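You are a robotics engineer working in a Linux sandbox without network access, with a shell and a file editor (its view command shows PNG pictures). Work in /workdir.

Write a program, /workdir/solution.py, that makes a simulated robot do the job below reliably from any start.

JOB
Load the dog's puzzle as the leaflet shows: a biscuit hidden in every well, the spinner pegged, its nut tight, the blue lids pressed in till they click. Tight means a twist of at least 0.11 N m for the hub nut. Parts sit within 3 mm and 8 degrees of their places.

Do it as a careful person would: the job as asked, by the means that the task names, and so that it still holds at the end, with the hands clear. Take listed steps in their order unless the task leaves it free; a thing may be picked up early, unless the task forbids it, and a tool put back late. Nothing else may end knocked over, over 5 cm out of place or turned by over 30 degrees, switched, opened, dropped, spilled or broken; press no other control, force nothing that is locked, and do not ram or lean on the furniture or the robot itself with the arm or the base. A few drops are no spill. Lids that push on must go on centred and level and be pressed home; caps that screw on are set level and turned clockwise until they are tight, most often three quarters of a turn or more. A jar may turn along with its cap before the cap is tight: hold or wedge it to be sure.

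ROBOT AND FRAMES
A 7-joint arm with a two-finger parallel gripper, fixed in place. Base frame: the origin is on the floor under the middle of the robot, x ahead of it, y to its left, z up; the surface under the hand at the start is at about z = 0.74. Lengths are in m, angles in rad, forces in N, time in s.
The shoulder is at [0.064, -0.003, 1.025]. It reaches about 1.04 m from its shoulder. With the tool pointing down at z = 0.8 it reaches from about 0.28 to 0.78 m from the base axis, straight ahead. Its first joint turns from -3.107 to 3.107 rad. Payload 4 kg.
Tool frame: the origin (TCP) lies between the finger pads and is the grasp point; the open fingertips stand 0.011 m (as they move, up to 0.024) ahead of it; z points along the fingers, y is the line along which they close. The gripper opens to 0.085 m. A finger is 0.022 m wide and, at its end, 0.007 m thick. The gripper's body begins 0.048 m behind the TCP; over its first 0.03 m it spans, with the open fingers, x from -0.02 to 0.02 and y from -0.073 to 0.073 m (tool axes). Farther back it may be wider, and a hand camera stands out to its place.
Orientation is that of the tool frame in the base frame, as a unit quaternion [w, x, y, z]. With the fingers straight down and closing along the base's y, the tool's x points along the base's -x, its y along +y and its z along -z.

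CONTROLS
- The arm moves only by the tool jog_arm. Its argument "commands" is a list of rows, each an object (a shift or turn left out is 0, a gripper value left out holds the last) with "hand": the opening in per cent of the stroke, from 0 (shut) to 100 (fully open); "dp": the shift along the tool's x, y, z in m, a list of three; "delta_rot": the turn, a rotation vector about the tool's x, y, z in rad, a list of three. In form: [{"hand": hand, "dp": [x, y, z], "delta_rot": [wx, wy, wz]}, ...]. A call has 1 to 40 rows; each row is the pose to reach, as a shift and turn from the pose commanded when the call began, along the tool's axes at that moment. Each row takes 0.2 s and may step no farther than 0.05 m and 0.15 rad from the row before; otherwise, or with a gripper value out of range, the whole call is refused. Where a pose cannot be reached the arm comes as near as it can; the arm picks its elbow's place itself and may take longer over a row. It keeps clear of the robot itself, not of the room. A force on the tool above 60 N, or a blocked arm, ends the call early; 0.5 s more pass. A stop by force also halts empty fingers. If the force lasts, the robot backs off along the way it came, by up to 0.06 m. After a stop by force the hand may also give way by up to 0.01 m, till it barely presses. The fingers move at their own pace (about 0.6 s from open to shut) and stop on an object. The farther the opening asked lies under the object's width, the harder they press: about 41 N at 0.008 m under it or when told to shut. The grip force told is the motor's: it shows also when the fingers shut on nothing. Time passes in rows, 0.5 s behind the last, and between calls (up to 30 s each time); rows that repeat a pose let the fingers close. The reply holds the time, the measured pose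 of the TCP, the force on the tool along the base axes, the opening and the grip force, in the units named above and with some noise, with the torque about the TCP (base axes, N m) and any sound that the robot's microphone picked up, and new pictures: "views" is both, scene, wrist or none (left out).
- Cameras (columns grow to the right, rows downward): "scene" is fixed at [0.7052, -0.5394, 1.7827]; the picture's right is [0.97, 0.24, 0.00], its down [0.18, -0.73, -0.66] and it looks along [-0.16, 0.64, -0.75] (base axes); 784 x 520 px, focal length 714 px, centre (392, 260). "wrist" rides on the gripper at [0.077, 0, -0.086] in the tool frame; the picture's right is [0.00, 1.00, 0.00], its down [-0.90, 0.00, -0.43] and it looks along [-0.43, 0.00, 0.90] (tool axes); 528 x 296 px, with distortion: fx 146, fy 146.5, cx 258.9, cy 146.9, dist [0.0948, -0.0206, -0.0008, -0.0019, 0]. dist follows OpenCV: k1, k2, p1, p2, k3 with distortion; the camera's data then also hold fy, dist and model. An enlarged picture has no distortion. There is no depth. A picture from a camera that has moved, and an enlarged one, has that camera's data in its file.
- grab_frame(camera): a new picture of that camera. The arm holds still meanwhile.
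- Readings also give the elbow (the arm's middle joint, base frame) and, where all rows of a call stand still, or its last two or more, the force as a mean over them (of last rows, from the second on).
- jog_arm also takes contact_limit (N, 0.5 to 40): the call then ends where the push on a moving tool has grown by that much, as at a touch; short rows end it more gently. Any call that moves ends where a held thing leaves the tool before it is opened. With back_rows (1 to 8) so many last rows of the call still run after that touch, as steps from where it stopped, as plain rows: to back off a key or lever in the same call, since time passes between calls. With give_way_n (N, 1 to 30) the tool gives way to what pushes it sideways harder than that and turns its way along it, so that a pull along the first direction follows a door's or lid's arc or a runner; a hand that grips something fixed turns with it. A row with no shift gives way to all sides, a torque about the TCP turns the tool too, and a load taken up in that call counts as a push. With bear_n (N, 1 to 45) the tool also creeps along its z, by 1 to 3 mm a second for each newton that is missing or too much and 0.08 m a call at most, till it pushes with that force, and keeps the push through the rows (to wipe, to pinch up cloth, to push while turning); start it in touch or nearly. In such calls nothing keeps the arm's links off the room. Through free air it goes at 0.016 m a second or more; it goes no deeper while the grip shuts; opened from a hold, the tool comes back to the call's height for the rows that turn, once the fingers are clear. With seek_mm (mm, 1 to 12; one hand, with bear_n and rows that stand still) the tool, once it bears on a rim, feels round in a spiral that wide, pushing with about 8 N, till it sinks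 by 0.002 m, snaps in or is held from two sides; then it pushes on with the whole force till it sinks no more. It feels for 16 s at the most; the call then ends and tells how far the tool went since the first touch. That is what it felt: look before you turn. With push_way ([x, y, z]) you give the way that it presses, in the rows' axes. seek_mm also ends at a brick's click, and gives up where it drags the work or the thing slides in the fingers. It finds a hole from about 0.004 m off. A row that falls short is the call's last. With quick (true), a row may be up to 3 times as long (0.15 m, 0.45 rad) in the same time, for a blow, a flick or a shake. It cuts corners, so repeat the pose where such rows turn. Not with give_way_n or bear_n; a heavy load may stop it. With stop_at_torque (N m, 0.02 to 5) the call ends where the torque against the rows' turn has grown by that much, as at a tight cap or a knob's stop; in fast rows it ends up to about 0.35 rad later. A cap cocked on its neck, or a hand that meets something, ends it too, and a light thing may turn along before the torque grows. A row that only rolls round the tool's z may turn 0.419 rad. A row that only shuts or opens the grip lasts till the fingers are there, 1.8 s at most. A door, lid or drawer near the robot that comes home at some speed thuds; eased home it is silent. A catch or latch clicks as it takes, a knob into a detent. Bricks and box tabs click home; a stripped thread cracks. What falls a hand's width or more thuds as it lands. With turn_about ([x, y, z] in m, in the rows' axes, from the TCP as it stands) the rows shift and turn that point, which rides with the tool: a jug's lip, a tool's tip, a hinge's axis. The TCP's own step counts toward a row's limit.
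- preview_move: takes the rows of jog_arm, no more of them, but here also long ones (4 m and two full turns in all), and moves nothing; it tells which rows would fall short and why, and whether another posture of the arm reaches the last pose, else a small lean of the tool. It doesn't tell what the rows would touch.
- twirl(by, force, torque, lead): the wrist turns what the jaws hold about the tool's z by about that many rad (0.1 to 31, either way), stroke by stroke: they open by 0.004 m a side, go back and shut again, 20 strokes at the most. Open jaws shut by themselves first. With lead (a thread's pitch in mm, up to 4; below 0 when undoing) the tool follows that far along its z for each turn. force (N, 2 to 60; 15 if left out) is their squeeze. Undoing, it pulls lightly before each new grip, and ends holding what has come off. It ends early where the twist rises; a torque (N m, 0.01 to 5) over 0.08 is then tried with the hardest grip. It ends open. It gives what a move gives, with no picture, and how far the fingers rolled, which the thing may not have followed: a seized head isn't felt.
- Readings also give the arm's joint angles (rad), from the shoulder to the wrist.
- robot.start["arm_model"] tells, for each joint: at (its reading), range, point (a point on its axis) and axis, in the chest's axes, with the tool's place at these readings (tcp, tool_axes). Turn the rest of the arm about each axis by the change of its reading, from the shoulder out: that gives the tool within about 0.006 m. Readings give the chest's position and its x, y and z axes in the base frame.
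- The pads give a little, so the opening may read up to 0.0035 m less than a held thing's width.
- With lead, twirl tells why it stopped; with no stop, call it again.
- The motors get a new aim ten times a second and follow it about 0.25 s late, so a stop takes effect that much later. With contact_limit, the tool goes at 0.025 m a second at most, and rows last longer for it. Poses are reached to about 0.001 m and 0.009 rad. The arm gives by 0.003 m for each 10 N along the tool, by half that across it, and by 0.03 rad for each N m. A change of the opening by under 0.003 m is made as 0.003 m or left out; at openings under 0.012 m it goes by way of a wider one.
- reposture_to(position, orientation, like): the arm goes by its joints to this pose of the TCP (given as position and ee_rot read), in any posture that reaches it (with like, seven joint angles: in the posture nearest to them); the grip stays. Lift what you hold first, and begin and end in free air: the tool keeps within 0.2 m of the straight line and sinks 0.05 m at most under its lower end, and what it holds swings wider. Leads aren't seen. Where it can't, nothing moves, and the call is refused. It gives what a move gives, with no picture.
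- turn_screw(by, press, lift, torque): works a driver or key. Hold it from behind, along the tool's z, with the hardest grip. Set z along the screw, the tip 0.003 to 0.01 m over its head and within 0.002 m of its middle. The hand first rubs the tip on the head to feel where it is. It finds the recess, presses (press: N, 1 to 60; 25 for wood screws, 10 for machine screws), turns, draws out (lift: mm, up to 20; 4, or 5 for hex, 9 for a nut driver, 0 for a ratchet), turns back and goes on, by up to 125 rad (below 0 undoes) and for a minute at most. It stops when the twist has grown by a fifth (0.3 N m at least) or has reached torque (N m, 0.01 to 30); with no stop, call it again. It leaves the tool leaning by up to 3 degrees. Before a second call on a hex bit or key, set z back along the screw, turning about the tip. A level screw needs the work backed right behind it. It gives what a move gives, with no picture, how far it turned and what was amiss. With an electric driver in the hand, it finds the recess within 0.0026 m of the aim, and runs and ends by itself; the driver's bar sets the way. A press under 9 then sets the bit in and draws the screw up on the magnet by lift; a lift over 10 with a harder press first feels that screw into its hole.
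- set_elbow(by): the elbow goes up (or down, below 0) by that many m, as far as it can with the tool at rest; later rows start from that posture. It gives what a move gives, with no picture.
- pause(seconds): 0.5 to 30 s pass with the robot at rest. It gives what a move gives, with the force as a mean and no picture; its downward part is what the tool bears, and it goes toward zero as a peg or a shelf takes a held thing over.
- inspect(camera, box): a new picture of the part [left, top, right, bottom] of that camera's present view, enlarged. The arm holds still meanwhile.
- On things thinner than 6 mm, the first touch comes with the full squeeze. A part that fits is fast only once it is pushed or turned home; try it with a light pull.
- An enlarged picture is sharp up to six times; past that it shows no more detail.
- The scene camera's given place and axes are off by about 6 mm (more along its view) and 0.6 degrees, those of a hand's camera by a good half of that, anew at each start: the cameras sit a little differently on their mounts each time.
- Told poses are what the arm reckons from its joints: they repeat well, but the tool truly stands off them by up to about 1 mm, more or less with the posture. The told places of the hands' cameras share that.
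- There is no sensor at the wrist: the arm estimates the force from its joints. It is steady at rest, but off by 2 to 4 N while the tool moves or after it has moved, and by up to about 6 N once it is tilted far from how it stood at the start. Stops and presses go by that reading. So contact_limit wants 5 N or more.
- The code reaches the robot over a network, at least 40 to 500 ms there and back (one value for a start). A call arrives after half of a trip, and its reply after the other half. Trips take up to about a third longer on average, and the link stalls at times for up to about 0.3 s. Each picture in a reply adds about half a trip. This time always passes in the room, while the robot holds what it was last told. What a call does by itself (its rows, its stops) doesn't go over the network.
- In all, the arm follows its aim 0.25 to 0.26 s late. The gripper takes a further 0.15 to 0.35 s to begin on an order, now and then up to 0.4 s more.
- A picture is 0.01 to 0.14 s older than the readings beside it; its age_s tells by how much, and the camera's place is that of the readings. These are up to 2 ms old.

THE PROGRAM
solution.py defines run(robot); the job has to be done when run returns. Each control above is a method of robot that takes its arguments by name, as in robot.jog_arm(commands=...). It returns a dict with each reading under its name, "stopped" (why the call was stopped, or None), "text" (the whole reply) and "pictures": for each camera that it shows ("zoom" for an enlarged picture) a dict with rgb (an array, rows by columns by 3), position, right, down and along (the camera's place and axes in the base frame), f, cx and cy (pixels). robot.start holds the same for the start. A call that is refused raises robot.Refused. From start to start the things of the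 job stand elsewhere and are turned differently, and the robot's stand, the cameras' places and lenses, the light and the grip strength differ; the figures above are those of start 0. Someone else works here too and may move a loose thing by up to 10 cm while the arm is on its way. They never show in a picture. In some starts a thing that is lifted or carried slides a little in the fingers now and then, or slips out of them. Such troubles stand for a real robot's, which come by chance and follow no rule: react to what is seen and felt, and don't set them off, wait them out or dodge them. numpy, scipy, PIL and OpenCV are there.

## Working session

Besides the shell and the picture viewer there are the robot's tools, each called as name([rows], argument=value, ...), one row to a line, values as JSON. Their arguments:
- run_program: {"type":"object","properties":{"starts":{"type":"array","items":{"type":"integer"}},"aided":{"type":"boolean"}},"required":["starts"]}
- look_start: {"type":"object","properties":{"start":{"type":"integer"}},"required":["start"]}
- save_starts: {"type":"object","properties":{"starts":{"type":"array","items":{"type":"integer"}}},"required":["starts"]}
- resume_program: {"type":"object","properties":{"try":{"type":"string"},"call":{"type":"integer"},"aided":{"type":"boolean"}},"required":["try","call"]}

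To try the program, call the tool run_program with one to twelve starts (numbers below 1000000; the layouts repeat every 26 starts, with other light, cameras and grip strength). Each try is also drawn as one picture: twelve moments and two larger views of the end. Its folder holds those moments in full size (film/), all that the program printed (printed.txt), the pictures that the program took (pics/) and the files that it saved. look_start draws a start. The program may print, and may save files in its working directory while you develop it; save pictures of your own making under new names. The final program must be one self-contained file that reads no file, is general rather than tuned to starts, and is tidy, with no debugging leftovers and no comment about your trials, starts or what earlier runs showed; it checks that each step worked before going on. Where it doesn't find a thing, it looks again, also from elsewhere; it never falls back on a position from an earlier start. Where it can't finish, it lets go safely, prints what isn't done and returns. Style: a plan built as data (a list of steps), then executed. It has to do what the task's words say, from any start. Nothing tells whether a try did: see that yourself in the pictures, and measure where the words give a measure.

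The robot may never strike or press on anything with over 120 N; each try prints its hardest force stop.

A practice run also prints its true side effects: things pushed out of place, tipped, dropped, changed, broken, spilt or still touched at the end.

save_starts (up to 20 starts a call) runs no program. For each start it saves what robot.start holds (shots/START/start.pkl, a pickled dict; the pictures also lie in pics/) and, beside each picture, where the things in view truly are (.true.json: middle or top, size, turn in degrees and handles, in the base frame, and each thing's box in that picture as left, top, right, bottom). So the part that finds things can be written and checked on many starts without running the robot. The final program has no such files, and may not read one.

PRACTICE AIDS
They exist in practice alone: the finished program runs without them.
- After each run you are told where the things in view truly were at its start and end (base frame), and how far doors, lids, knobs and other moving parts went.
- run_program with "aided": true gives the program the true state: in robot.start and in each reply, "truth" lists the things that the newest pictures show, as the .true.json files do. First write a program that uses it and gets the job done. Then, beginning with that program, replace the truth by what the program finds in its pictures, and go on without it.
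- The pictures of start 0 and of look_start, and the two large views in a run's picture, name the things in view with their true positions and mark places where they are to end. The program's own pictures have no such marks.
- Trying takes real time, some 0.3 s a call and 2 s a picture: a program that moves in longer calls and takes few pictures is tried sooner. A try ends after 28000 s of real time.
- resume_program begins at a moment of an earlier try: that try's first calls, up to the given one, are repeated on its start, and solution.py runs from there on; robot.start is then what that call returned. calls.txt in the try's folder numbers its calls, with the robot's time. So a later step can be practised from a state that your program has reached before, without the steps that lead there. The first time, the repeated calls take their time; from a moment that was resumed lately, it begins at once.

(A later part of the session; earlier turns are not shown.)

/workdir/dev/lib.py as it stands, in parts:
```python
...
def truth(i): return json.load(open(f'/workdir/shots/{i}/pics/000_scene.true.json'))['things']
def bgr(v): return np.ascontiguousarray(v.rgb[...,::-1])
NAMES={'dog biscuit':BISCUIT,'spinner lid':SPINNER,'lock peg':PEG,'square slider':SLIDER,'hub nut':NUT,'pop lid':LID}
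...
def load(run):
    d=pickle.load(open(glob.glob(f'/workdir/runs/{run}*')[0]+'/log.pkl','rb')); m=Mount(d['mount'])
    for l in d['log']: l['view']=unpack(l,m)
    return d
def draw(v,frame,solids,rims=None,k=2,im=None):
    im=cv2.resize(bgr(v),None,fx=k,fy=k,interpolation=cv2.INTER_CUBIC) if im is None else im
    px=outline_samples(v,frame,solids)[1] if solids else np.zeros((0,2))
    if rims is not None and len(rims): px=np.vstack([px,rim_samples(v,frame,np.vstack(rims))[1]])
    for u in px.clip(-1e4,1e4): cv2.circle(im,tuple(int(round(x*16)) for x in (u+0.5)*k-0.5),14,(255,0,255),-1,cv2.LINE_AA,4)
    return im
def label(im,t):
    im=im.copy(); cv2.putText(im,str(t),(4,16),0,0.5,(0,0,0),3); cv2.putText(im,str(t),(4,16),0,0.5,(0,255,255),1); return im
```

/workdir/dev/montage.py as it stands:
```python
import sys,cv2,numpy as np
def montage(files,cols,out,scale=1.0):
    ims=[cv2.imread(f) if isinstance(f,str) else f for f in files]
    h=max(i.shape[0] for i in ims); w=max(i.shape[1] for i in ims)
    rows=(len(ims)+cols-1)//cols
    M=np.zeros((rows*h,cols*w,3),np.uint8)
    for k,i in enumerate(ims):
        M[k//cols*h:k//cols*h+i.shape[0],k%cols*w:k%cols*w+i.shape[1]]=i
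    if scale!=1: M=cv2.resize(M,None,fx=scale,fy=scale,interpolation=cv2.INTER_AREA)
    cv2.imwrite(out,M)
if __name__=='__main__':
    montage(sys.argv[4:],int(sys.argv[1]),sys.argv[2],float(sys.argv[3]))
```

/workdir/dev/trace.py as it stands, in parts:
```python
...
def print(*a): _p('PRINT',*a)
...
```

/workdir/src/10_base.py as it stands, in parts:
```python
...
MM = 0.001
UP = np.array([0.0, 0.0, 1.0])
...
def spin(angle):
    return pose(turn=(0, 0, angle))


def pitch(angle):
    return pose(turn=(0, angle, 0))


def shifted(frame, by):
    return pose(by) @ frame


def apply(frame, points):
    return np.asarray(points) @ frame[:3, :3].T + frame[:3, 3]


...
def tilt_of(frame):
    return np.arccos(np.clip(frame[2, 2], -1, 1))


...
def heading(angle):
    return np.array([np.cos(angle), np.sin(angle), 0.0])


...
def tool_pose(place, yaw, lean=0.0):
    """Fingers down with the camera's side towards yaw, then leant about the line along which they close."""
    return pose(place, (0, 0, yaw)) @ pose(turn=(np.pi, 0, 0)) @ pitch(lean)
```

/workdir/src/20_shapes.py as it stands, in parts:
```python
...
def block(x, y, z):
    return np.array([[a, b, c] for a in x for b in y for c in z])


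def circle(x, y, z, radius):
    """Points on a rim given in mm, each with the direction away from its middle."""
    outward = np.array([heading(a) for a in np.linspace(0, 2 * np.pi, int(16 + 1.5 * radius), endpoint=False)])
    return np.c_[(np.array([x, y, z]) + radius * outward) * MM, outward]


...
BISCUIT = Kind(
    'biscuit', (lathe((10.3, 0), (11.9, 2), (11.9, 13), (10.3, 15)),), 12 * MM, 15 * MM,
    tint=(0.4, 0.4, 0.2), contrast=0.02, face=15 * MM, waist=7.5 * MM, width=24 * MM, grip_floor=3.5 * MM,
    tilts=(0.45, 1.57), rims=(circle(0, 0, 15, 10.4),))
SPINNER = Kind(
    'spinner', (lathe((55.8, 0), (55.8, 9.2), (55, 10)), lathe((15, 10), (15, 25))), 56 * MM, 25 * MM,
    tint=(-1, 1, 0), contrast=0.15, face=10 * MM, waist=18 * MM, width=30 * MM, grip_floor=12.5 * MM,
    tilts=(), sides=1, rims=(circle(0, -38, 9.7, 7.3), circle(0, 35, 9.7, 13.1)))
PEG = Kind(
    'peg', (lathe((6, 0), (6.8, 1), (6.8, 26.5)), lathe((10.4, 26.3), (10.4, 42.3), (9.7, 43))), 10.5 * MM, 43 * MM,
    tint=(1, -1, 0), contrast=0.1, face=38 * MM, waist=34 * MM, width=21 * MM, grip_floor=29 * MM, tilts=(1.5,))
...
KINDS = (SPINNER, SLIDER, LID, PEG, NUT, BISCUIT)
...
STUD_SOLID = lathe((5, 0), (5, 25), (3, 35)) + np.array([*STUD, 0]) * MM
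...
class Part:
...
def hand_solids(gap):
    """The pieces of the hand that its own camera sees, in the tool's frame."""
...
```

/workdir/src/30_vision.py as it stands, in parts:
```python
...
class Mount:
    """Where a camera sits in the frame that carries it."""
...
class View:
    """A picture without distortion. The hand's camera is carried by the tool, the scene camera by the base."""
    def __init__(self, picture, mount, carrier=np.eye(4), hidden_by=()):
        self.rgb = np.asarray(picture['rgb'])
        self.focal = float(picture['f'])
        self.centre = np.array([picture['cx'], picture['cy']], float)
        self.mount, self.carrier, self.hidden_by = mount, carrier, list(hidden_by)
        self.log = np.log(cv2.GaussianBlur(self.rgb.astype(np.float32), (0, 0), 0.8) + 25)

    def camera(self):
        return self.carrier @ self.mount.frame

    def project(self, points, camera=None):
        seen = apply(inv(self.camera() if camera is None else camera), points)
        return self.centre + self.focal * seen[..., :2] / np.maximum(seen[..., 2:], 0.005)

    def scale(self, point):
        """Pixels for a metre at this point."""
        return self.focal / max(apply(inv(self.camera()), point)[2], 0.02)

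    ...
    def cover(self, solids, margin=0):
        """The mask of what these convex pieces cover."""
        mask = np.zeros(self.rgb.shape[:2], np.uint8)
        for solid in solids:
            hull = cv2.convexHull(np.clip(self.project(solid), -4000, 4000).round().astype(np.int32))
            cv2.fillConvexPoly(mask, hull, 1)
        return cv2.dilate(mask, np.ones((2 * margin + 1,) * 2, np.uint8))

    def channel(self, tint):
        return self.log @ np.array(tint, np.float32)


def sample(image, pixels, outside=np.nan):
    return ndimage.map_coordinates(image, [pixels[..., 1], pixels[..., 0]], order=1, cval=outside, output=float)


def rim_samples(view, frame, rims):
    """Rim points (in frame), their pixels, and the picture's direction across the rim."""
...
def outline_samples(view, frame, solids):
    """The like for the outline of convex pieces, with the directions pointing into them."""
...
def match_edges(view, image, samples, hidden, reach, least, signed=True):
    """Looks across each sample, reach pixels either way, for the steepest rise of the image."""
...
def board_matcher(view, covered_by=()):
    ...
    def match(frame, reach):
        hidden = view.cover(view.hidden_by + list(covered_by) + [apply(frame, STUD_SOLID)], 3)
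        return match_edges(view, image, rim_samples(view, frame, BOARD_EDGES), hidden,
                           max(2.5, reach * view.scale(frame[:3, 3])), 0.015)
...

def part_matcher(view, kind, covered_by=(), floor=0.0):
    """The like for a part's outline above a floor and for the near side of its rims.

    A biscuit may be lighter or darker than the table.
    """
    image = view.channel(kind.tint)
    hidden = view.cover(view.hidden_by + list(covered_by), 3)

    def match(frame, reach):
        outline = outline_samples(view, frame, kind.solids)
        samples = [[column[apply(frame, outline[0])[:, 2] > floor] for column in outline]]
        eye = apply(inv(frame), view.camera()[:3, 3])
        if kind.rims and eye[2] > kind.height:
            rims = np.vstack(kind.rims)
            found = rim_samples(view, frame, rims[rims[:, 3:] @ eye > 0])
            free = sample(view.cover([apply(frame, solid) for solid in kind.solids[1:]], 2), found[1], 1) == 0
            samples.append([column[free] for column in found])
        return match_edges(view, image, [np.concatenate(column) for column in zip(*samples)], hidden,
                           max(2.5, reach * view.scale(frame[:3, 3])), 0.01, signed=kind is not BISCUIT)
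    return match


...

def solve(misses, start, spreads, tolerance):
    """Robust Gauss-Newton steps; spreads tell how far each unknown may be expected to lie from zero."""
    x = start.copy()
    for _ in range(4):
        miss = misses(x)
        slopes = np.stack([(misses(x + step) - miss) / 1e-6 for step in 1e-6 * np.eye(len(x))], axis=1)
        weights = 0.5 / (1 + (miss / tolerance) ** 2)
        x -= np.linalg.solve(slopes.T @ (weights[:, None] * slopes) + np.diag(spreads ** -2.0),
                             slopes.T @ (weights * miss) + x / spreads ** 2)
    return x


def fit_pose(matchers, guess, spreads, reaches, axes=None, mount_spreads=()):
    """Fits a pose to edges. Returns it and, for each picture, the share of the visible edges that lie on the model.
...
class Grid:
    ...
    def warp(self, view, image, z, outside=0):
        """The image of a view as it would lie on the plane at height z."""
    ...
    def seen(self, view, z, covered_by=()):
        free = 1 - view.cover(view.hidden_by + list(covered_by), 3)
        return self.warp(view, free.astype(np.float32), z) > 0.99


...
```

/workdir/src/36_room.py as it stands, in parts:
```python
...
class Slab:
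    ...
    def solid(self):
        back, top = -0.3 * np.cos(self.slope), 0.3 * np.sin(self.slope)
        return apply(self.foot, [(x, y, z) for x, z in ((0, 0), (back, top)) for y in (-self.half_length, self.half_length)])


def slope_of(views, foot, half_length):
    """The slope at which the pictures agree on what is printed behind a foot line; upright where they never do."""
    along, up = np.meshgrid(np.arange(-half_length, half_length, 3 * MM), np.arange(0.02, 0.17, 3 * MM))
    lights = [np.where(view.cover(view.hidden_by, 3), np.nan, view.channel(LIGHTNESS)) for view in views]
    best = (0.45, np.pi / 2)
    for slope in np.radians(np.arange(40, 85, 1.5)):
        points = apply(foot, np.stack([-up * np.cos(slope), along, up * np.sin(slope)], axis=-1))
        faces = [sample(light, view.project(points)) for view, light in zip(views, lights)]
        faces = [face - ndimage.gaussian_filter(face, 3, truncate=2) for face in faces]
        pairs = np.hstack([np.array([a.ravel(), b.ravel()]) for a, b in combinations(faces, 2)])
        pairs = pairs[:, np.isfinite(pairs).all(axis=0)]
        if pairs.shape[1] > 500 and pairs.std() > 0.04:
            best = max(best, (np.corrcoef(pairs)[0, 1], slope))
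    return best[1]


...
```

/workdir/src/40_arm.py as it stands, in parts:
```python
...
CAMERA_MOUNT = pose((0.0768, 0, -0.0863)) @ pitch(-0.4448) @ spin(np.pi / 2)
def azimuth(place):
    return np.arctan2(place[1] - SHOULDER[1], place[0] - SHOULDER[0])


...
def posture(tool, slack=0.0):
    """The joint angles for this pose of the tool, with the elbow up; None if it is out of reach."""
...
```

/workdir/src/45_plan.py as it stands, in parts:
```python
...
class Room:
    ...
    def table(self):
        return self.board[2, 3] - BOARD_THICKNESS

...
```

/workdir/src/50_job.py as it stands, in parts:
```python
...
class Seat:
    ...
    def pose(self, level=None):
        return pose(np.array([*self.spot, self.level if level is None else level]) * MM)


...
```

run_program(starts=[15], aided=true)

```text
start 15: the program ran to its end; ended at 750 s after 489 calls; force stops 0; side effects: none; picture: runs/013_start15/film.png
truly, at the start (base frame, m): dog puzzle board middle [0.496, 0.377, 0.774], turned -46.0 degrees; dog biscuit middle [0.3, 0.435, 0.747], turned 131.0 degrees; dog biscuit middle [0.285, 0.562, 0.753], turned -32.0 degrees; dog biscuit middle [0.211, 0.307, 0.747], turned -122.0 degrees; dog biscuit middle [0.28, 0.227, 0.747], turned 148.0 degrees; dog biscuit middle [0.093, 0.536, 0.747], turned 158.0 degrees; dog biscuit middle [0.357, 0.625, 0.747], turned 147.0 degrees; dog biscuit middle [0.123, 0.418, 0.747], turned -116.0 degrees; spinner lid middle [0.704, 0.196, 0.752], turned -123.0 degrees; lock peg middle [0.577, 0.174, 0.761], turned -96.0 degrees; square slider middle [0.533, 0.115, 0.755], turned -58.0 degrees; square slider middle [0.301, 0.305, 0.755], turned 144.0 degrees; hub nut middle [0.402, 0.284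, 0.748], turned -106.0 degrees; pop lid middle [0.435, 0.082, 0.755], turned 15.0 degrees; pop lid middle [0.474, 0.205, 0.755], turned 65.0 degrees; pop lid middle [0.62, 0.059, 0.755], turned 33.0 degrees
truly, at the end (base frame, m): dog puzzle board middle [0.496, 0.377, 0.774], turned -46.0 degrees; dog biscuit middle [0.211, 0.307, 0.747], turned -122.0 degrees; dog biscuit middle [0.28, 0.227, 0.747], turned 148.0 degrees; dog biscuit middle [0.123, 0.418, 0.747], turned -116.0 degrees; spinner lid middle [0.447, 0.429, 0.787], turned -47.0 degrees; lock peg middle [0.419, 0.403, 0.779], turned -72.0 degrees; square slider middle [0.533, 0.115, 0.755], turned -58.0 degrees; square slider middle [0.301, 0.305, 0.755], turned 144.0 degrees; hub nut middle [0.402, 0.284, 0.748], turned -106.0 degrees; pop lid middle [0.435, 0.082, 0.755], turned 15.0 degrees; pop lid middle [0.474, 0.205, 0.755], turned 65.0 degrees; pop lid middle [0.62, 0.059, 0.755], turned 33.0 degrees; bean jar middle [0.778, 0.113, 0.797], turned -45.0 degrees; glass weight middle [0.714, 0.028, 0.754], turned -45.0 degrees; green jar lid middle [0.636, -0.043, 0.754], turned 45.0 degrees; beet jar middle [0.845, 0.046, 0.797], turned -45.0 degrees
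PRINT peg the spinner: the peg is not in its seat
PRINT peg the spinner: there is no peg where it was seen
PRINT peg the spinner: no peg is to be had
PRINT peg the spinner: no peg is to be had
PRINT peg the spinner: there is no peg where it was seen
PRINT peg the spinner: no peg is to be had
PRINT Not done: peg the spinner; screw the nut on tight; put a biscuit into track well 1; put a biscuit into track well 2; cover track well 1 with a s
```

```bash
cd /workdir; cut -c1-330 runs/013_start15/trace.txt | head -230
```

```text
find_board t=0 call=0
calibrate t=6 call=3
  #5 shares [0.959 0.957 0.99  0.998 0.998 0.972]
board [496.8 376.2 773.3] [  0.    0.  -46.6] mount [-3.3  1.9 -5. ] [-0.  -0.2 -0. ]
survey t=37 call=21
    <spinner [705.4 195.4 738.8] [  -0.1    0.  -123.2] 0.82>
    <slider [532.6 112.5 739.8] [-0.  0. 32.] 0.72>
    <blue lid [620.6  57.6 739.4] [-0. -0.  0.] 0.69>
    <blue lid [473.8 203.9 739.5] [-0. -0.  0.] 0.90>
    <blue lid [702.8  39.2 759. ] [ 34.1  98.7 -38.8] 0.63>
    <blue lid [772.6 -32.2 739.5] [-0. -0. -0.] 0.50>
    <nut [ 701.3 -125.3  753. ] [-30.5  79.9  36.4] 0.48>
    <nut [645.1 -41.4 755.6] [114.   31.4 -93.9] 0.65>
    <nut [615.2  61.5 756.1] [-63.4  79.1  68.3] 0.45>
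    <biscuit [285.6 562.2 744.9] [0. 0. 0.] 0.62>
    <biscuit [ 90.2 530.3 751.6] [-29.7  75.4  36.6] 0.84>
    <biscuit [358.  623.5 740.3] [ 0.  0. -0.] 0.84>
    <biscuit [643.3 -13.4 750.2] [ 72.9  53.9 -86.9] 0.51>
    <biscuit [711.1 -81.2 750.9] [ 79.1  55.4 -85.7] 0.47>
    <biscuit [910.5 161.  745.9] [ 19.1  45.6 -69.3] 0.45>
    <biscuit [526.8  99.9 746.8] [-27.5  54.   58.9] 0.43>
    <biscuit [544.1 132.3 746.5] [ 106.1   29.8 -110. ] 0.43>
    <biscuit [301.2 434.4 739.2] [0. 0. 0.] 0.64>
    slabs [('[180.8 654.1 739.6] [  0.   0. -45.]', 0.46, 90), ('[529.7 520.3 739.6] [  -0.   -0. -132.]', 0.23, 61), ('[1045.7  350.8  739.6] [  -0.   -0. -134.]', 0.34, 90)] jars [[0.842 0.046 0.036 0.861]
 [0.779 0.112 0.036 0.857]]
place biscuit@(-107, 0) t=57 call=42
  choose -> <biscuit [301.2 434.4 739.2] [0. 0. 0.] 0.64>
  pick <biscuit [301.2 434.4 739.2] [0. 0. 0.] 0.64> [423.3 453.9 774.3] [  0.    0.  -46.6] t=57 call=42
      #21 measure
    measured <biscuit [300.9 434.2 740.2] [-0.  0.  0.] 0.90>
      #22 measure
    measured <biscuit [300.5 434.1 739. ] [-0. -0. -0.] 0.91>
    lower True off [ 0.1 -0.  -0.3] [-0.1 -0.   0.2] part 
    #23 pick
    refit [ 0.4 -0.2  0.4] [-0.  0.  0.] 0.96
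  held [-0.1  0.4 27.7] [ 0.2 -0.1 39.8] gap 0.0239 lean 0.0
  set_in biscuit@(-107, 0) t=94 call=55
      #24 measure_held
      refit [-0.  -0.1  0. ] [-0.6 -0.1 -0. ] 0.99
    measure_held -> True
      #25 shares [0.93]
    fit_board [-0.3  0.1 -0. ] [-0. -0.  0.]
    lower True off [0.1 0.  0.2] [ 0.1 -0.1  0.1] part [-107.1    0.    -1.2] [-0.1  0.1 99.9]
    #26 see_seated
  see_seated -> <biscuit [-107.3    0.6  -15.8] [-0.5 -0.6 -0. ] 0.90>
place biscuit@(-37, 0) t=110 call=64
  choose -> <biscuit [358.  623.5 740.3] [ 0.  0. -0.] 0.84>
  pick <biscuit [358.  623.5 740.3] [ 0.  0. -0.] 0.84> [471.2 403.4 774.3] [ -0.   -0.  -46.5] t=110 call=64
      #27 measure
    measured <biscuit [357.6 624.7 740.2] [-0.  0. -0.] 0.93>
      #28 measure
    measured <biscuit [357.5 624.7 739.7] [-0.  0.  0.] 0.86>
    lower True off [ 0.1 -0.   0.3] [ 0.2 -0.1 -0.1] part 
    #29 pick
    refit [ 0.2 -0.2 -0.4] [0.2 0.  0. ] 0.9
  held [-3.9  0.3 29. ] [-5.  -7.1 70. ] gap 0.0231 lean 0.15
  set_in biscuit@(-37, 0) t=133 call=77
      #30 measure_held
      refit [ 0.1 -0.3 -0.3] [-0.5 -0.5 -0. ] 0.98
    measure_held -> True
      #31 shares [0.992]
    fit_board [-0.1  0.2  0. ] [-0.  0.  0.]
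    lower True off [ 0.2 -0.3 -0.5] [-0.  -0.   0.1] part [-37.3  -0.2  -0.5] [-0.  -0.  69.9]
    #32 see_seated
  see_seated -> <biscuit [-37.2   0.4 -16.2] [-0.2 -0.3 -0. ] 1.00>
place spinner@(-72, 0) t=148 call=86
  choose -> <spinner [705.4 195.4 738.8] [  -0.1    0.  -123.2] 0.82>
  pick <spinner [705.4 195.4 738.8] [  -0.1    0.  -123.2] 0.82> [447.2 429.  775.3] [  0.    0.  -46.5] t=148 call=86
      #33 measure
    measured <spinner [704.5 195.9 739.5] [   0.    -0.  -123.9] 0.94>
      #34 measure
    measured <spinner [704.6 195.9 739.4] [   0.    -0.1 -123.9] 0.93>
    lower True off [ 0.1  0.  -0.3] [-0.  -0.2 -0.3] part 
    #35 pick
    refit [0.2 0.2 0.1] [ 0.  -0.1  0. ] 0.87
  held [ 0.2  0.1 36.4] [  0.2   0.1 123.7] gap 0.0292 lean 0.0
  set_in spinner@(-72, 0) t=172 call=99
      #36 measure_held
      refit [ 0.7 -0.4 -0.5] [-1.9 -1.4  1.1] 0.9
    measure_held -> True
      #37 shares [0.991]
    fit_board [0.1 0.  0. ] [ 0.  -0.  -0.1]
      ! 105 jog_arm {'contact_limit': 6} F [2.5, -0.4, 0.1] gap 0.0292 [-72.1   0.7  25.7] [ 0.  -0.1 -0.1] stopped in row 19: touch
    lower False off [  0.5   0.2 -26.7] [-0.1 -0.   0.1] part [-72.1   0.7  25.7] [ 0.  -0.1 -0.1]
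    ! 106 jog_arm {'bear_n': 9, 'seek_mm': 3} F [1.1, 0.7, 1.9] gap 0.0279 [-70.6  -1.8  11.5] [-0.2  0.7  0. ] the tool went since the first touch: [-0.0001, -0.0031, -0.014] | stopped in row 3: it sank and bears again, or is held from two sides; the commanded pose is now the measured one
      #38 measure_held
      refit [-0.7  1.2  0.4] [ 1.8  1.8 -0.7] 0.72
    measure_held -> True
      #39 shares [0.995]
    fit_board [ 0.3 -0.2  0. ] [ 0.  -0.   0.1]
      ! 113 jog_arm {'contact_limit': 6} F [1.4, -0.4, 0.5] gap 0.0275 [-71.7   0.3  32.8] [ 0.2 -0.  -0.2] stopped in row 11: touch
    lower False off [ -0.1   0.3 -33.8] [-0.1  0.1  0.2] part [-71.7   0.3  32.8] [ 0.2 -0.  -0.2]
    ! 114 jog_arm {'bear_n': 9, 'seek_mm': 3} F [2.2, -1.6, 2.0] gap 0.0275 [-71.1  -2.4  -0.5] [-2.  -2.2 -0.3] the tool went since the first touch: [-0.0016, -0.0002, -0.0262] | stopped in row 3: it sank and bears again, or is held from two sides; the commanded pose is now the measured one
      #40 shares [0.823]
    fit_board [-0.1 -0.1  0. ] [ 0. -0.  0.]
    #41 see_seated
  see_seated -> <spinner [-72.1  -0.6  -0.3] [ -0.2   0.1 138.1] 0.82>
line_up spinner@(-72, 0) t=219 call=120
  lower True off [-0.7  0.4  0.2] [ 0.  -0.   0.1] part 
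      #42 shares [0.961]
    fit_board [ 0.  -0.1  0. ] [ 0. -0.  0.]
    #43 see_seated
  see_seated -> <spinner [-71.5   0.2  -0.4] [   0.    -0.2 -125. ] 1.00>
  lower True off [ 0.3 -0.  -0.2] [ 0.2 -0.  -0.1] part 
      #44 shares [0.96]
    fit_board [0.2 0.3 0. ] [ 0. -0. -0.]
    #45 see_seated
  see_seated -> <spinner [-72.2  -0.6  -0. ] [ 0.3  0.1 -0.2] 0.99>
place peg@(-72, -38) t=280 call=146
    survey t=280 call=146
        <slider [532.6 112.5 739.8] [-0.  0. 32.] 0.72>
        <blue lid [620.6  57.6 739.4] [-0. -0.  0.] 0.69>
        <blue lid [473.8 203.9 739.5] [-0. -0.  0.] 0.90>
        <blue lid [702.8  39.2 759. ] [ 34.1  98.7 -38.8] 0.63>
        <blue lid [772.6 -32.2 739.5] [-0. -0. -0.] 0.50>
        <nut [ 701.3 -125.3  753. ] [-30.5  79.9  36.4] 0.48>
        <nut [645.1 -41.4 755.6] [114.   31.4 -93.9] 0.65>
        <nut [615.2  61.5 756.1] [-63.4  79.1  68.3] 0.45>
        <biscuit [285.6 562.2 744.9] [0. 0. 0.] 0.62>
        <biscuit [ 90.2 530.3 751.6] [-29.7  75.4  36.6] 0.84>
        <biscuit [643.3 -13.4 750.2] [ 72.9  53.9 -86.9] 0.51>
        <biscuit [711.1 -81.2 750.9] [ 79.1  55.4 -85.7] 0.47>
        <biscuit [910.5 161.  745.9] [ 19.1  45.6 -69.3] 0.45>
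        <biscuit [526.8  99.9 746.8] [-27.5  54.   58.9] 0.43>
        <biscuit [544.1 132.3 746.5] [ 106.1   29.8 -110. ] 0.43>
        <slider [301.  303.6 739.2] [ 0.  -0.  54.1] 0.98>
        <blue lid [435.3  81.3 739.5] [-0.  0. -0.] 0.62>
        <peg [632.9 -19.5 757.2] [ 73.9  89.7 -53.2] 0.62>
        <peg [577.9 174.  740.3] [-0. -0.  0.] 0.96>
        <nut [402.1 283.8 739.4] [-0.   0.  14.7] 0.84>
        <biscuit [777.  -24.  745.9] [-32.7   3.1 103.6] 0.46>
        slabs [('[180.8 654.1 739.6] [  0.   0. -45.]', 0.46, 90), ('[529.7 520.3 739.6] [  -0.   -0. -132.]', 0.23, 61), ('[1045.7  350.8  739.6] [  -0.   -0. -134.]', 0.34, 90)] jars [[0.842 0.046 0.036 0.861]
 [0.779 0.112 0.036 0.857]]
  choose -> <peg [577.9 174.  740.3] [-0. -0.  0.] 0.96>
  pick <peg [577.9 174.  740.3] [-0. -0.  0.] 0.96> [420.  402.4 760.3] [ -0.   -0.  -46.6] t=303 call=168
      #61 measure
    measured <peg [578.  173.5 740.1] [ 0.  0. -0.] 0.99>
      #62 measure
    measured <peg [577.5 173.4 738.7] [-0.  0.  0.] 0.98>
    lower True off [-0.5 -0.7 -0.3] [ 0.1 -0.1  0.2] part 
    #63 pick
    refit [-0.3  0.2  0. ] [ 0.  -0.1 -0. ] 1.0
  held [ 0.5  0.5 53.5] [ 0.   0.3 19.9] gap 0.0208 lean 0.0
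  set_in peg@(-72, -38) t=342 call=181
      #64 measure_held
      refit [-0.4 -0.2 -0.6] [-0.  -0.1 -0. ] 1.0
    measure_held -> True
      #65 shares [0.955]
    fit_board [-0.1 -0.3  0. ] [ 0. -0. -0.]
      ! 187 jog_arm {'contact_limit': 6} F [2.2, -1.0, 1.4] gap 0.0208 [-72.  -37.9   7.9] [-0.1 -0.2 70. ] stopped in row 10: touch
    lower False off [ -0.1  -0.2 -25.2] [-0.2  0.1 -0. ] part [-72.  -37.9   7.9] [-0.1 -0.2 70. ]
    ! 188 jog_arm {'bear_n': 9, 'seek_mm': 3} F [2.6, -0.6, 1.3] gap 0.0208 [-72.3 -37.8 -16.6] [ 0.2 -0.2 70.1] the tool went since the first touch: [0.0, 0.0, -0.0149] | stopped in row 3: it sank and bears again, or is held from two sides; the commanded pose is now the measured one
    #66 see_seated
      #67 shares [0.968]
    fit_board [0.  0.1 0. ] [-0. -0.  0.]
    #68 see_seated
PRINT peg the spinner: the peg is not in its seat
recover t=364 call=195
place peg@(-72, -38) t=364 call=195
    survey t=364 call=195
        <slider [532.6 112.5 739.8] [-0.  0. 32.] 0.72>
        <blue lid [620.6  57.6 739.4] [-0. -0.  0.] 0.69>
        <blue lid [473.8 203.9 739.5] [-0. -0.  0.] 0.90>
        <blue lid [702.8  39.2 759. ] [ 34.1  98.7 -38.8] 0.63>
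        <blue lid [772.6 -32.2 739.5] [-0. -0. -0.] 0.50>
        <nut [ 701.3 -125.3  753. ] [-30.5  79.9  36.4] 0.48>
        <nut [645.1 -41.4 755.6] [114.   31.4 -93.9] 0.65>
        <nut [615.2  61.5 756.1] [-63.4  79.1  68.3] 0.45>
        <biscuit [285.6 562.2 744.9] [0. 0. 0.] 0.62>
        <biscuit [ 90.2 530.3 751.6] [-29.7  75.4  36.6] 0.84>
        <biscuit [643.3 -13.4 750.2] [ 72.9  53.9 -86.9] 0.51>
        <biscuit [711.1 -81.2 750.9] [ 79.1  55.4 -85.7] 0.47>
        <biscuit [910.5 161.  745.9] [ 19.1  45.6 -69.3] 0.45>
        <biscuit [526.8  99.9 746.8] [-27.5  54.   58.9] 0.43>
        <biscuit [544.1 132.3 746.5] [ 106.1   29.8 -110. ] 0.43>
        <slider [301.  303.6 739.2] [ 0.  -0.  54.1] 0.98>
        <blue lid [435.3  81.3 739.5] [-0.  0. -0.] 0.62>
        <peg [632.9 -19.5 757.2] [ 73.9  89.7 -53.2] 0.62>
        <nut [402.1 283.8 739.4] [-0.   0.  14.7] 0.84>
        <biscuit [777.  -24.  745.9] [-32.7   3.1 103.6] 0.46>
        <peg [285.2 555.6 739.7] [ 0. -0.  0.] 0.45>
        <biscuit [123.6 418.  738.7] [ 0. -0. -0.] 0.75>
        <biscuit [280.1 226.8 739.1] [0. 0. 0.] 0.70>
        <biscuit [305.1 295.4 743.5] [  84.4   40.2 -100.7] 0.42>
        <biscuit [211.4 306.7 738.7] [ 0. -0. -0.] 0.77>
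        slabs [('[180.8 654.1 739.6] [  0.   0. -45.]', 0.46, 90), ('[529.7 520.3 739.6] [  -0.   -0. -132.]', 0.23, 61), ('[1045.7  350.8  739.6] [  -0.   -0. -134.]', 0.34, 90)] jars [[0.842 0.046 0.036 0.861]
 [0.779 0.112 0.036 0.857]]
  choose -> <peg [285.2 555.6 739.7] [ 0. -0.  0.] 0.45>
  pick <peg [285.2 555.6 739.7] [ 0. -0.  0.] 0.45> [419.7 402.2 760.3] [ -0.   -0.  -46.5] t=383 call=217
      #84 measure
    measured <peg [285.3 568.9 740.1] [ 0.  0. -0.] 0.64>
      #85 measure
PRINT peg the spinner: there is no peg where it was seen
recover t=404 call=225
place peg@(-72, -38) t=407 call=226
    survey t=407 call=226
        <slider [532.6 112.5 739.8] [-0.  0. 32.] 0.72>
        <blue lid [620.6  57.6 739.4] [-0. -0.  0.] 0.69>
        <blue lid [473.8 203.9 739.5] [-0. -0.  0.] 0.90>
        <blue lid [702.8  39.2 759. ] [ 34.1  98.7 -38.8] 0.63>
        <blue lid [772.6 -32.2 739.5] [-0. -0. -0.] 0.50>
        <nut [ 701.3 -125.3  753. ] [-30.5  79.9  36.4] 0.48>
        <nut [645.1 -41.4 755.6] [114.   31.4 -93.9] 0.65>
        <nut [615.2  61.5 756.1] [-63.4  79.1  68.3] 0.45>
        <biscuit [285.6 562.2 744.9] [0. 0. 0.] 0.62>
        <biscuit [ 90.2 530.3 751.6] [-29.7  75.4  36.6] 0.84>
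        <biscuit [643.3 -13.4 750.2] [ 72.9  53.9 -86.9] 0.51>
        <biscuit [711.1 -81.2 750.9] [ 79.1  55.4 -85.7] 0.47>
        <biscuit [910.5 161.  745.9] [ 19.1  45.6 -69.3] 0.45>
        <biscuit [526.8  99.9 746.8] [-27.5  54.   58.9] 0.43>
        <biscuit [544.1 132.3 746.5] [ 106.1   29.8 -110. ] 0.43>
        <slider [301.  303.6 739.2] [ 0.  -0.  54.1] 0.98>
        <blue lid [435.3  81.3 739.5] [-0.  0. -0.] 0.62>
        <peg [632.9 -19.5 757.2] [ 73.9  89.7 -53.2] 0.62>
        <nut [402.1 283.8 739.4] [-0.   0.  14.7] 0.84>
        <biscuit [777.  -24.  745.9] [-32.7   3.1 103.6] 0.46>
        <biscuit [123.6 418.  738.7] [ 0. -0. -0.] 0.75>
        <biscuit [280.1 226.8 739.1] [0. 0. 0.] 0.70>
        <biscuit [305.1 295.4 743.5] [  84.4   40.2 -100.7] 0.42>
        <biscuit [211.4 306.7 738.7] [ 0. -0. -0.] 0.77>
        <nut [436.2  80.6 745.2] [-51.6  12.4 119.8] 0.56>
        <nut [471.2 200.7 739.7] [ -0.  -0. -13.] 0.45>
        <biscuit [229.8 215.9 753.1] [-88.8  54.4  89.8] 0.44>
        <biscuit [ -8.  164.2 749.7] [-90.   23.9 133.7] 0.45>
        slabs [('[180.8 654.1 739.6] [  0.   0. -45.]', 0.46, 90), ('[529.7 520.3 739.6] [  -0.   -0. -132.]', 0.23, 61), ('[1045.7  350.8  739.6] [  -0.   -0. -134.]', 0.34, 90)] jars [[0.842 0.046 0.036 0.861]
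 [0.779 0.112 0.036 0.857]]
    survey t=427 call=248
        <slider [532.6 112.5 739.8] [-0.  0. 32.] 0.72>
        <blue lid [620.6  57.6 739.4] [-0. -0.  0.] 0.69>
        <blue lid [473.8 203.9 739.5] [-0. -0.  0.] 0.90>
```

```bash
cd /workdir/dev; cat >> lib.py <<'EOF'
KIND={k.name:k for k in KINDS}
def show(d,idx,cols=3,scale=1.0,marks=True,k=1):
    ims=[]
    for i in idx:
        l=d['log'][i]; v=l['view']; im=cv2.resize(bgr(v),None,fx=k,fy=k,interpolation=cv2.INTER_CUBIC)
        if marks and l.get('held'):
            kk=KIND[l['held'][0]]; im=draw(v,v.carrier@l['held'][1],kk.solids,kk.rims,k,im)
        ims.append(label(im,f"{i} {l['tag']}"))
    montage(ims,cols,'/workdir/tmp/m.png',scale)
EOF
python - <<'EOF'
exec(open('lib.py').read())
d=load('013')
show(d,[6,11,16,35,36,38,41,43,45,66,68,26])
EOF
```

```text
(no output)
```

View /workdir/tmp/m.png

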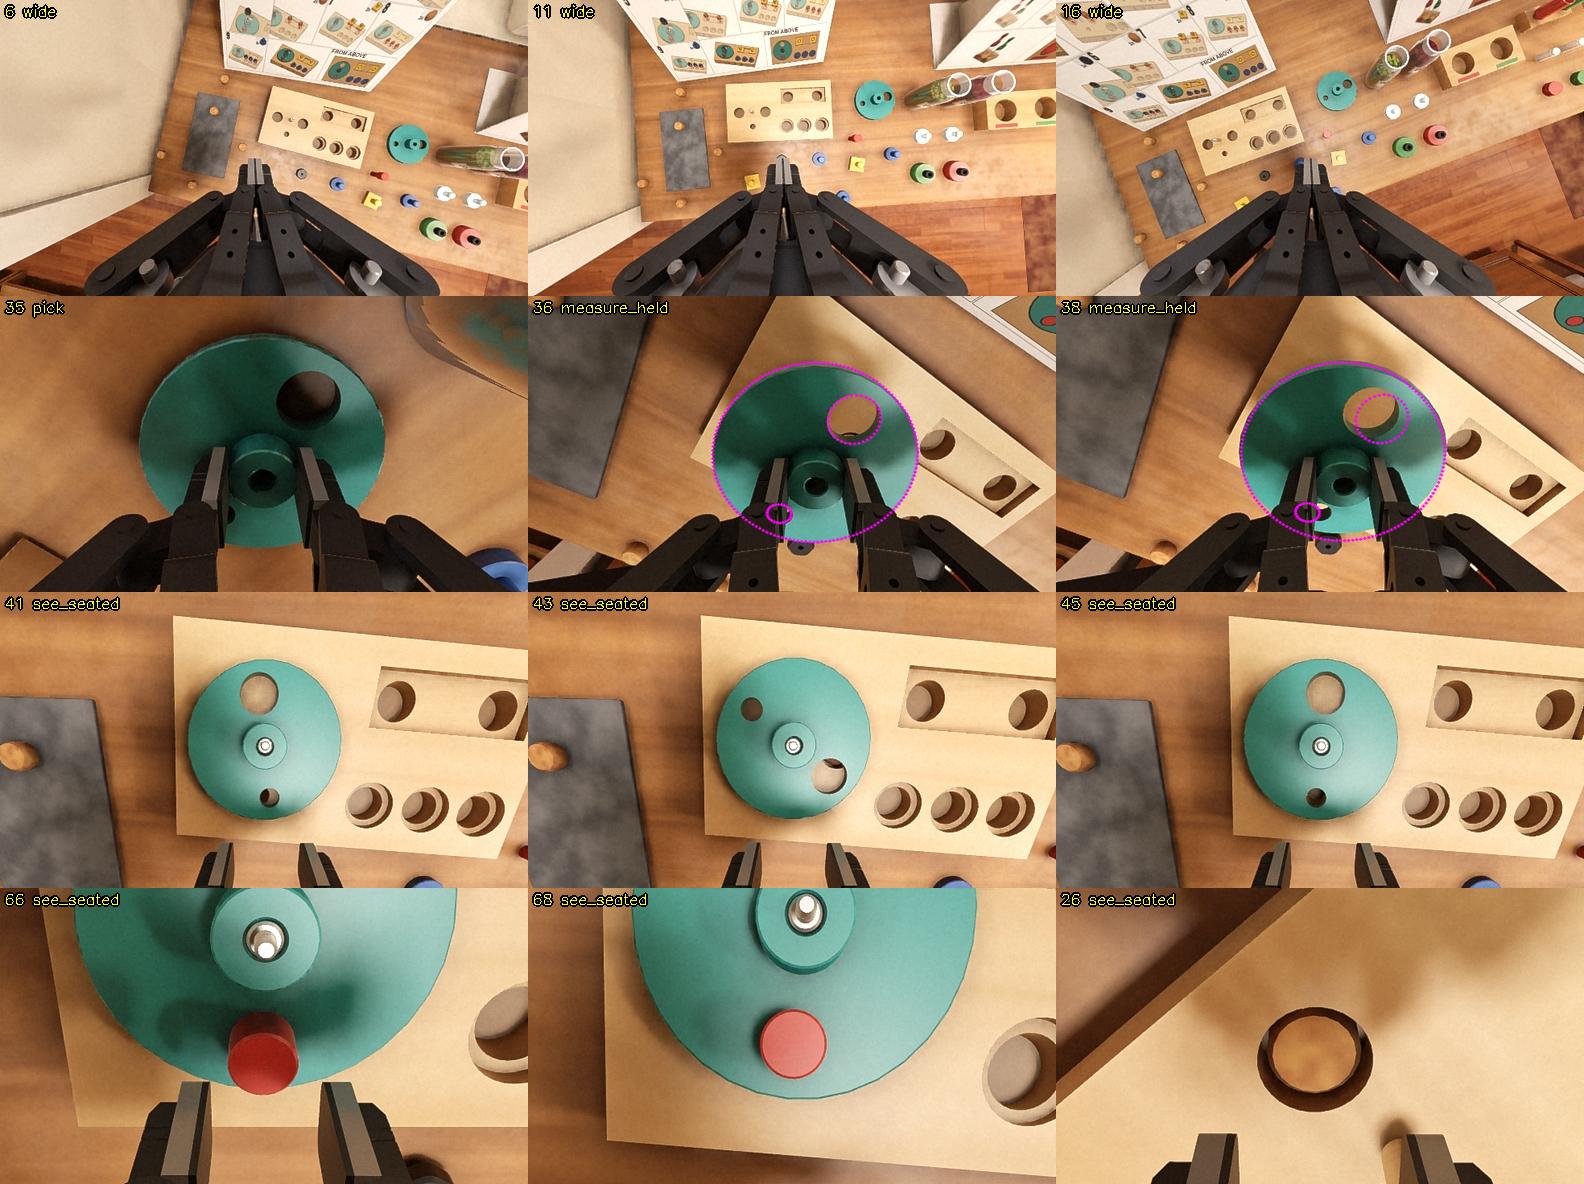

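```bash
cd /workdir; cat > src/35_find.py <<'EOF'
# -------------------------------------------------------------------------------------------------- finding parts

def spot_parts(kind, views, grid, level, covered_by):
    """Spots that stand out all round as such a part would, the clearest first."""
    total, count = np.zeros((2, grid.size, grid.size))
    face = level + kind.face
    ring = (kind.radius + 4 * MM) / grid.cell * np.array([heading(a)[1::-1] for a in np.arange(12) * np.pi / 6])
    disc = cv2.getStructuringElement(cv2.MORPH_ELLIPSE, (2 * int(0.9 * kind.radius / grid.cell) + 1,) * 2)
    for view in views:
        top = grid.warp(view, view.channel(kind.tint), face, None)
        seen = ndimage.minimum_filter(grid.seen(view, face, covered_by), int(min(1.5 * kind.radius, 0.03) / grid.cell))
        around = np.sort([np.roll(top, tuple(step), (0, 1)) for step in ring.round().astype(int)], axis=0)
        total += seen * (cv2.filter2D(top, -1, disc / disc.sum()) - around[-6:-2].mean(axis=0))
        count += seen
    score = total / np.maximum(count + 0.5, 1)
    peaks = (score == ndimage.maximum_filter(score, int(2.5 * kind.radius / grid.cell))) & (score > kind.contrast)
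    return grid.xy[peaks][np.argsort(-score[peaks])]


def resting(kind, xy, level, tilt=0.0, towards=0.0):
    """A part that rests on a level with its middle over xy, tipped towards a direction."""
    frame = spin(towards) @ pitch(tilt)
    middle = apply(frame, UP * kind.height / 2)
    lowest = apply(frame, np.vstack(kind.solids))[:, 2].min()
    return Part(kind, shifted(frame, (xy[0] - middle[0], xy[1] - middle[1], level - lowest)))


def showing(views, part):
    """Those of the views that show this part free of the hand and the picture's border."""
    corners = block(*[(-0.7, 0.7)] * 2, [0]) * part.kind.radius + part.middle()
    return [view for view in views if sample(view.hidden(), view.project(corners), 1).max() == 0]


def clearest(parts):
    return max(parts, key=lambda part: part.share)


def refit(guess, views, slack, sink, tip, matcher=part_matcher):
    """Fits a part that may lie off the guess by about slack sideways, sink in height and tip in its tilt."""
    kind = guess.kind
    turn = max(0.3 if kind.sides else 1e-4, tip * np.sin(tilt_of(guess.pose)))
    frame, shares = fit_pose([matcher(view, kind) for view in views], guess.pose, (slack, slack, sink, tip, tip, turn),
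                             np.r_[np.geomspace(1.3 * slack, 1 * MM, 4), 0.8 * MM], pose(guess.middle()))
    return Part(kind, frame, shares.mean())


def turns_of(part, views):
    """The turns of a part about its own axis that are worth a fit: for the spinner, that which shows its holes."""
    kind = part.kind
    if kind is not SPINNER:
        yaws = np.arange(0, 2 * np.pi / kind.sides, 0.4) if kind.sides else [0]
        return [Part(kind, part.pose @ spin(yaw)) for yaw in yaws]
    holes = np.vstack([rim[:, :3] - rim[:, 3:] * inward for rim in kind.rims[:2] for inward in (3 * MM, 6 * MM)])
    frames = [part.pose @ spin(yaw) for yaw in np.arange(0, 2 * np.pi, 0.04)]
    points, paleness = np.array([apply(frame, holes) for frame in frames]), 0
    for view in views:
        green = sample(np.where(view.hidden(), np.nan, view.channel(kind.tint)), view.project(points))
        if np.isfinite(green).any():
            paleness += np.nansum(np.nanmedian(green) - green, axis=1)
    return [Part(kind, frames[np.argmax(paleness)])]


def fit_upright(kind, views, xy, level, matcher=part_matcher):
    guess = resting(kind, xy, level)
    sink = 4 * MM if kind is BISCUIT else 1 * MM
    if kind in (SPINNER, PEG):
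        guess = refit(guess, views, 12 * MM, sink, 0.002, matcher)
    return clearest(refit(turned, views, 5 * MM, sink, 0.002, matcher) for turned in turns_of(guess, views))


def fit_resting(kind, views, xy, level):
    """Fits a part near xy on a level, however it lies there."""
    upright = fit_upright(kind, views, xy, level)
    if upright.share > 0.85 or not kind.tilts:
        return upright
    tipped = clearest(refit(resting(kind, xy, level, tilt, towards), views, 6 * MM, 3 * MM, 0.25)
                      for tilt in kind.tilts for towards in np.arange(10) * np.pi / 5)
    tipped = refit(tipped, views, 2 * MM, 2 * MM, 0.25)
    if kind is BISCUIT and tilt_of(tipped.pose) > np.pi / 2:
        tipped.pose = tipped.pose @ pose(kind.height * UP, (np.pi, 0, 0))
    return tipped if tipped.share > upright.share + 0.08 else upright


def find_parts(kind, views, grid, level, covered_by, tipped):
    """Parts of this kind that the pictures show on a level; with tipped, also those that don't stand upright."""
    found = []
    for rank, xy in enumerate(spot_parts(kind, views, grid, level, covered_by)[:60 if kind is BISCUIT else 10]):
        near = showing(views, resting(kind, xy, level))
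        if near:
            fit = fit_resting if tipped and rank < (15 if kind is BISCUIT else 5) else fit_upright
            found.append(fit(kind, near, xy, level))
    return [part for part in found if part.share > (0.42 if part.upright() else 0.55)]


EOF
python - <<'EOF'
p='/workdir/src/30_vision.py'; s=open(p).read()
s=s.replace('''        self.log = np.log(cv2.GaussianBlur(self.rgb.astype(np.float32), (0, 0), 0.8) + 25)
''','''        self.log = np.log(cv2.GaussianBlur(self.rgb.astype(np.float32), (0, 0), 0.8) + 25)
        self.hand_mask = self.cover(hidden_by, 3)
''')
s=s.replace("self.mount, self.carrier, self.hidden_by = mount, carrier, list(hidden_by)","self.mount, self.carrier = mount, carrier")
s=s.replace('''    def channel(self, tint):''','''    def hidden(self, covered_by=()):
        """The mask of the hand and of these pieces."""
        return self.hand_mask | self.cover(covered_by, 3) if len(covered_by) else self.hand_mask

    def channel(self, tint):''')
s=s.replace("hidden = view.cover(view.hidden_by + list(covered_by) + [apply(frame, STUD_SOLID)], 3)","hidden = view.hidden([*covered_by, apply(frame, STUD_SOLID)])")
s=s.replace("free = 1 - view.cover(view.hidden_by + list(covered_by), 3)","free = 1 - view.hidden(covered_by)")
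old=s[s.index("def part_matcher("):s.index("def solve(")]
new='''def part_matcher(view, kind, floor=0.0):
    """The like for a part's outline above a floor and for the near side of its rims.

    A biscuit may be lighter or darker than the table.
    """
    image = view.channel(kind.tint)

    def match(frame, reach):
        outline = outline_samples(view, frame, kind.solids)
        samples = [[column[apply(frame, outline[0])[:, 2] > floor] for column in outline]]
        eye = apply(inv(frame), view.camera()[:3, 3])
        for rim in kind.rims if eye[2] > kind.height else ():
            found = rim_samples(view, frame, rim[rim[:, 3:] @ eye > 0])
            over = view.cover([apply(frame, solid) for solid in kind.solids if solid[:, 2].max() > rim[0, 2] + 1 * MM], 2)
            samples.append([column[sample(over, found[1], 1) == 0] for column in found])
        return match_edges(view, image, [np.concatenate(column) for column in zip(*samples)], view.hidden(),
                           max(2.5, reach * view.scale(frame[:3, 3])), 0.01, signed=kind is not BISCUIT)
    return match


def top_matcher(view, kind):
    """The like for the top of a biscuit in a well, which is lighter than the gap round it."""
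    image = -view.channel(kind.tint)

    def match(frame, reach):
        return match_edges(view, image, rim_samples(view, frame, kind.rims[0]), view.hidden(),
                           max(2.5, reach * view.scale(frame[:3, 3])), 0.015)
    return match


'''
s=s.replace(old,new); open(p,'w').write(s)
p='/workdir/src/36_room.py'; s=open(p).read()
s=s.replace("view.cover(view.hidden_by, 3)","view.hidden()"); open(p,'w').write(s)
p='/workdir/src/20_shapes.py'; s=open(p).read()
s=s.replace("rims=(circle(0, -38, 9.7, 7.3), circle(0, 35, 9.7, 13.1)))","rims=(circle(0, -38, 9.7, 7.3), circle(0, 35, 9.7, 13.1), circle(0, 0, 25, 5.4)))"); open(p,'w').write(s)
EOF
cd dev; cat > t_cover.py <<'EOF'
exec(open('lib.py').read())
def fake(tool,rays):
    # a tile as a 528x296 picture
    r=np.array(rays); lo,hi=r[:,:2].min(0),r[:,:2].max(0); f=min(528/(hi-lo)[0],296/(hi-lo)[1]); c=np.array([264,148])-f*(lo+hi)/2
    return View(dict(rgb=np.zeros((296,528,3),np.uint8),f=f,cx=c[0],cy=c[1]),Mount(CAMERA_MOUNT),tool,[apply(tool,s) for s in hand_solids(0)])
for near,spread,h,lean,dv in ((0.09,0.15,0.43,0.45,0.1),(0.15,0.15,0.43,0.45,0.15),(0.18,0.17,0.43,0.45,0.2),(0.21,0.17,0.43,0.45,0.25),(0.18,0.17,0.40,0.45,0.25),(0.18,0.2,0.40,0.45,0.25),(0.21,0.2,0.38,0.45,0.3)):
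    cnt=[];bad=0;cost=[];off=[]
    for i in range(26):
        T=truth(i); b=[t for t in T if t['name']=='dog puzzle board'][0]; B=pose(b['centre'],(0,0,np.radians(b['yaw'])))
        n=B[:3,1]*np.sign(B[:3,1]@heading(azimuth(B[:3,3]))); V=[]
        for side in (-1,0,1):
            p=B[:3,3]-near*n+side*spread*B[:3,0]; p[2]=0.74+h
            t=tool_pose(p,np.arctan2(n[1],n[0]),lean); t=shifted(t,p-(t@CAMERA_MOUNT)[:3,3]); q=posture(t)
            bad+=q is None
            for u,v in ((-1,-1),(-1,1),(1,-1),(1,1)): V.append(fake(t,[(-0.04*u,-0.03*v-dv,1),(1.08*u,0.62*v-dv,1)]))
        for t in T:
            if t['name'] in NAMES:
                k=NAMES[t['name']]; vs=showing(V,resting(k,t['centre'],0.74)); cnt.append(len({id(v.carrier) for v in vs})); d=np.array(t['centre'])-B[:3,3]; off.append((d@n,d@B[:3,0]))
    print(near,spread,h,lean,'unreach',bad,np.bincount(cnt))
off=np.array(off); print(off.min(0),off.max(0))
EOF
python t_cover.py
```

```text
0.09 0.15 0.43 0.45 unreach 0 [ 51  76 167  96]
0.15 0.15 0.43 0.45 unreach 0 [ 13  21 163 193]
0.18 0.17 0.43 0.45 unreach 0 [ 11   5 167 207]
0.21 0.17 0.43 0.45 unreach 0 [ 13   0 138 239]
0.18 0.17 0.4 0.45 unreach 0 [ 10  10 189 181]
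0.18 0.2 0.4 0.45 unreach 0 [ 10  18 202 160]
0.21 0.2 0.38 0.45 unreach 0 [ 24  10 204 152]
[-0.2732 -0.4015] [0.1684 0.4184]
```

```bash
cd /workdir; sed -i 's|corners = block(\*\[(-0.7, 0.7)\] \* 2, \[0\]) \* part.kind.radius + part.middle()|corners = block((-1, 1), (-1, 1), [0]) * min(0.7 * part.kind.radius, 13 * MM) + part.middle()|' src/35_find.py; cd dev; python - <<'EOF'
s=open('t_cover.py').read()
s=s.replace("for near,spread,h,lean,dv in ((0.09,0.15,0.43,0.45,0.1),(0.15,0.15,0.43,0.45,0.15),(0.18,0.17,0.43,0.45,0.2),(0.21,0.17,0.43,0.45,0.25),(0.18,0.17,0.40,0.45,0.25),(0.18,0.2,0.40,0.45,0.25),(0.21,0.2,0.38,0.45,0.3)):",
"for near,spread,h,lean,dv in (((0.16,0.23),0.17,0.43,0.45,0.2),((0.22,0.14),0.17,0.43,0.45,0.25),((0.22,0.14),0.17,0.43,0.45,0.3),((0.24,0.16),0.17,0.43,0.45,0.35),((0.22,0.14),0.17,0.40,0.45,0.35),((0.22,0.14),0.17,0.40,0.35,0.25),((0.24,0.16),0.17,0.40,0.55,0.3),((0.22,0.14),0.17,0.40,0.55,0.25)):")
s=s.replace("near*n","near[side==0]*n").replace("-0.03*v-dv","-0.04*v-dv").replace("0.62*v-dv","0.6*v-dv")
exec(s)
EOF
```

```text
(0.16, 0.23) 0.17 0.43 0.45 unreach 0 [  3  17 164 206]
(0.22, 0.14) 0.17 0.43 0.45 unreach 0 [  0  13 156 221]
(0.22, 0.14) 0.17 0.43 0.45 unreach 0 [  0  13 156 221]
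(0.24, 0.16) 0.17 0.43 0.45 unreach 0 [  0   9 146 235]
(0.22, 0.14) 0.17 0.4 0.45 unreach 0 [  0  30 191 169]
(0.22, 0.14) 0.17 0.4 0.35 unreach 0 [ 10  54 153 173]
(0.24, 0.16) 0.17 0.4 0.55 unreach 0 [  1  31 180 178]
(0.22, 0.14) 0.17 0.4 0.55 unreach 0 [  5  39 203 143]
[-0.2732 -0.4015] [0.1684 0.4184]
```

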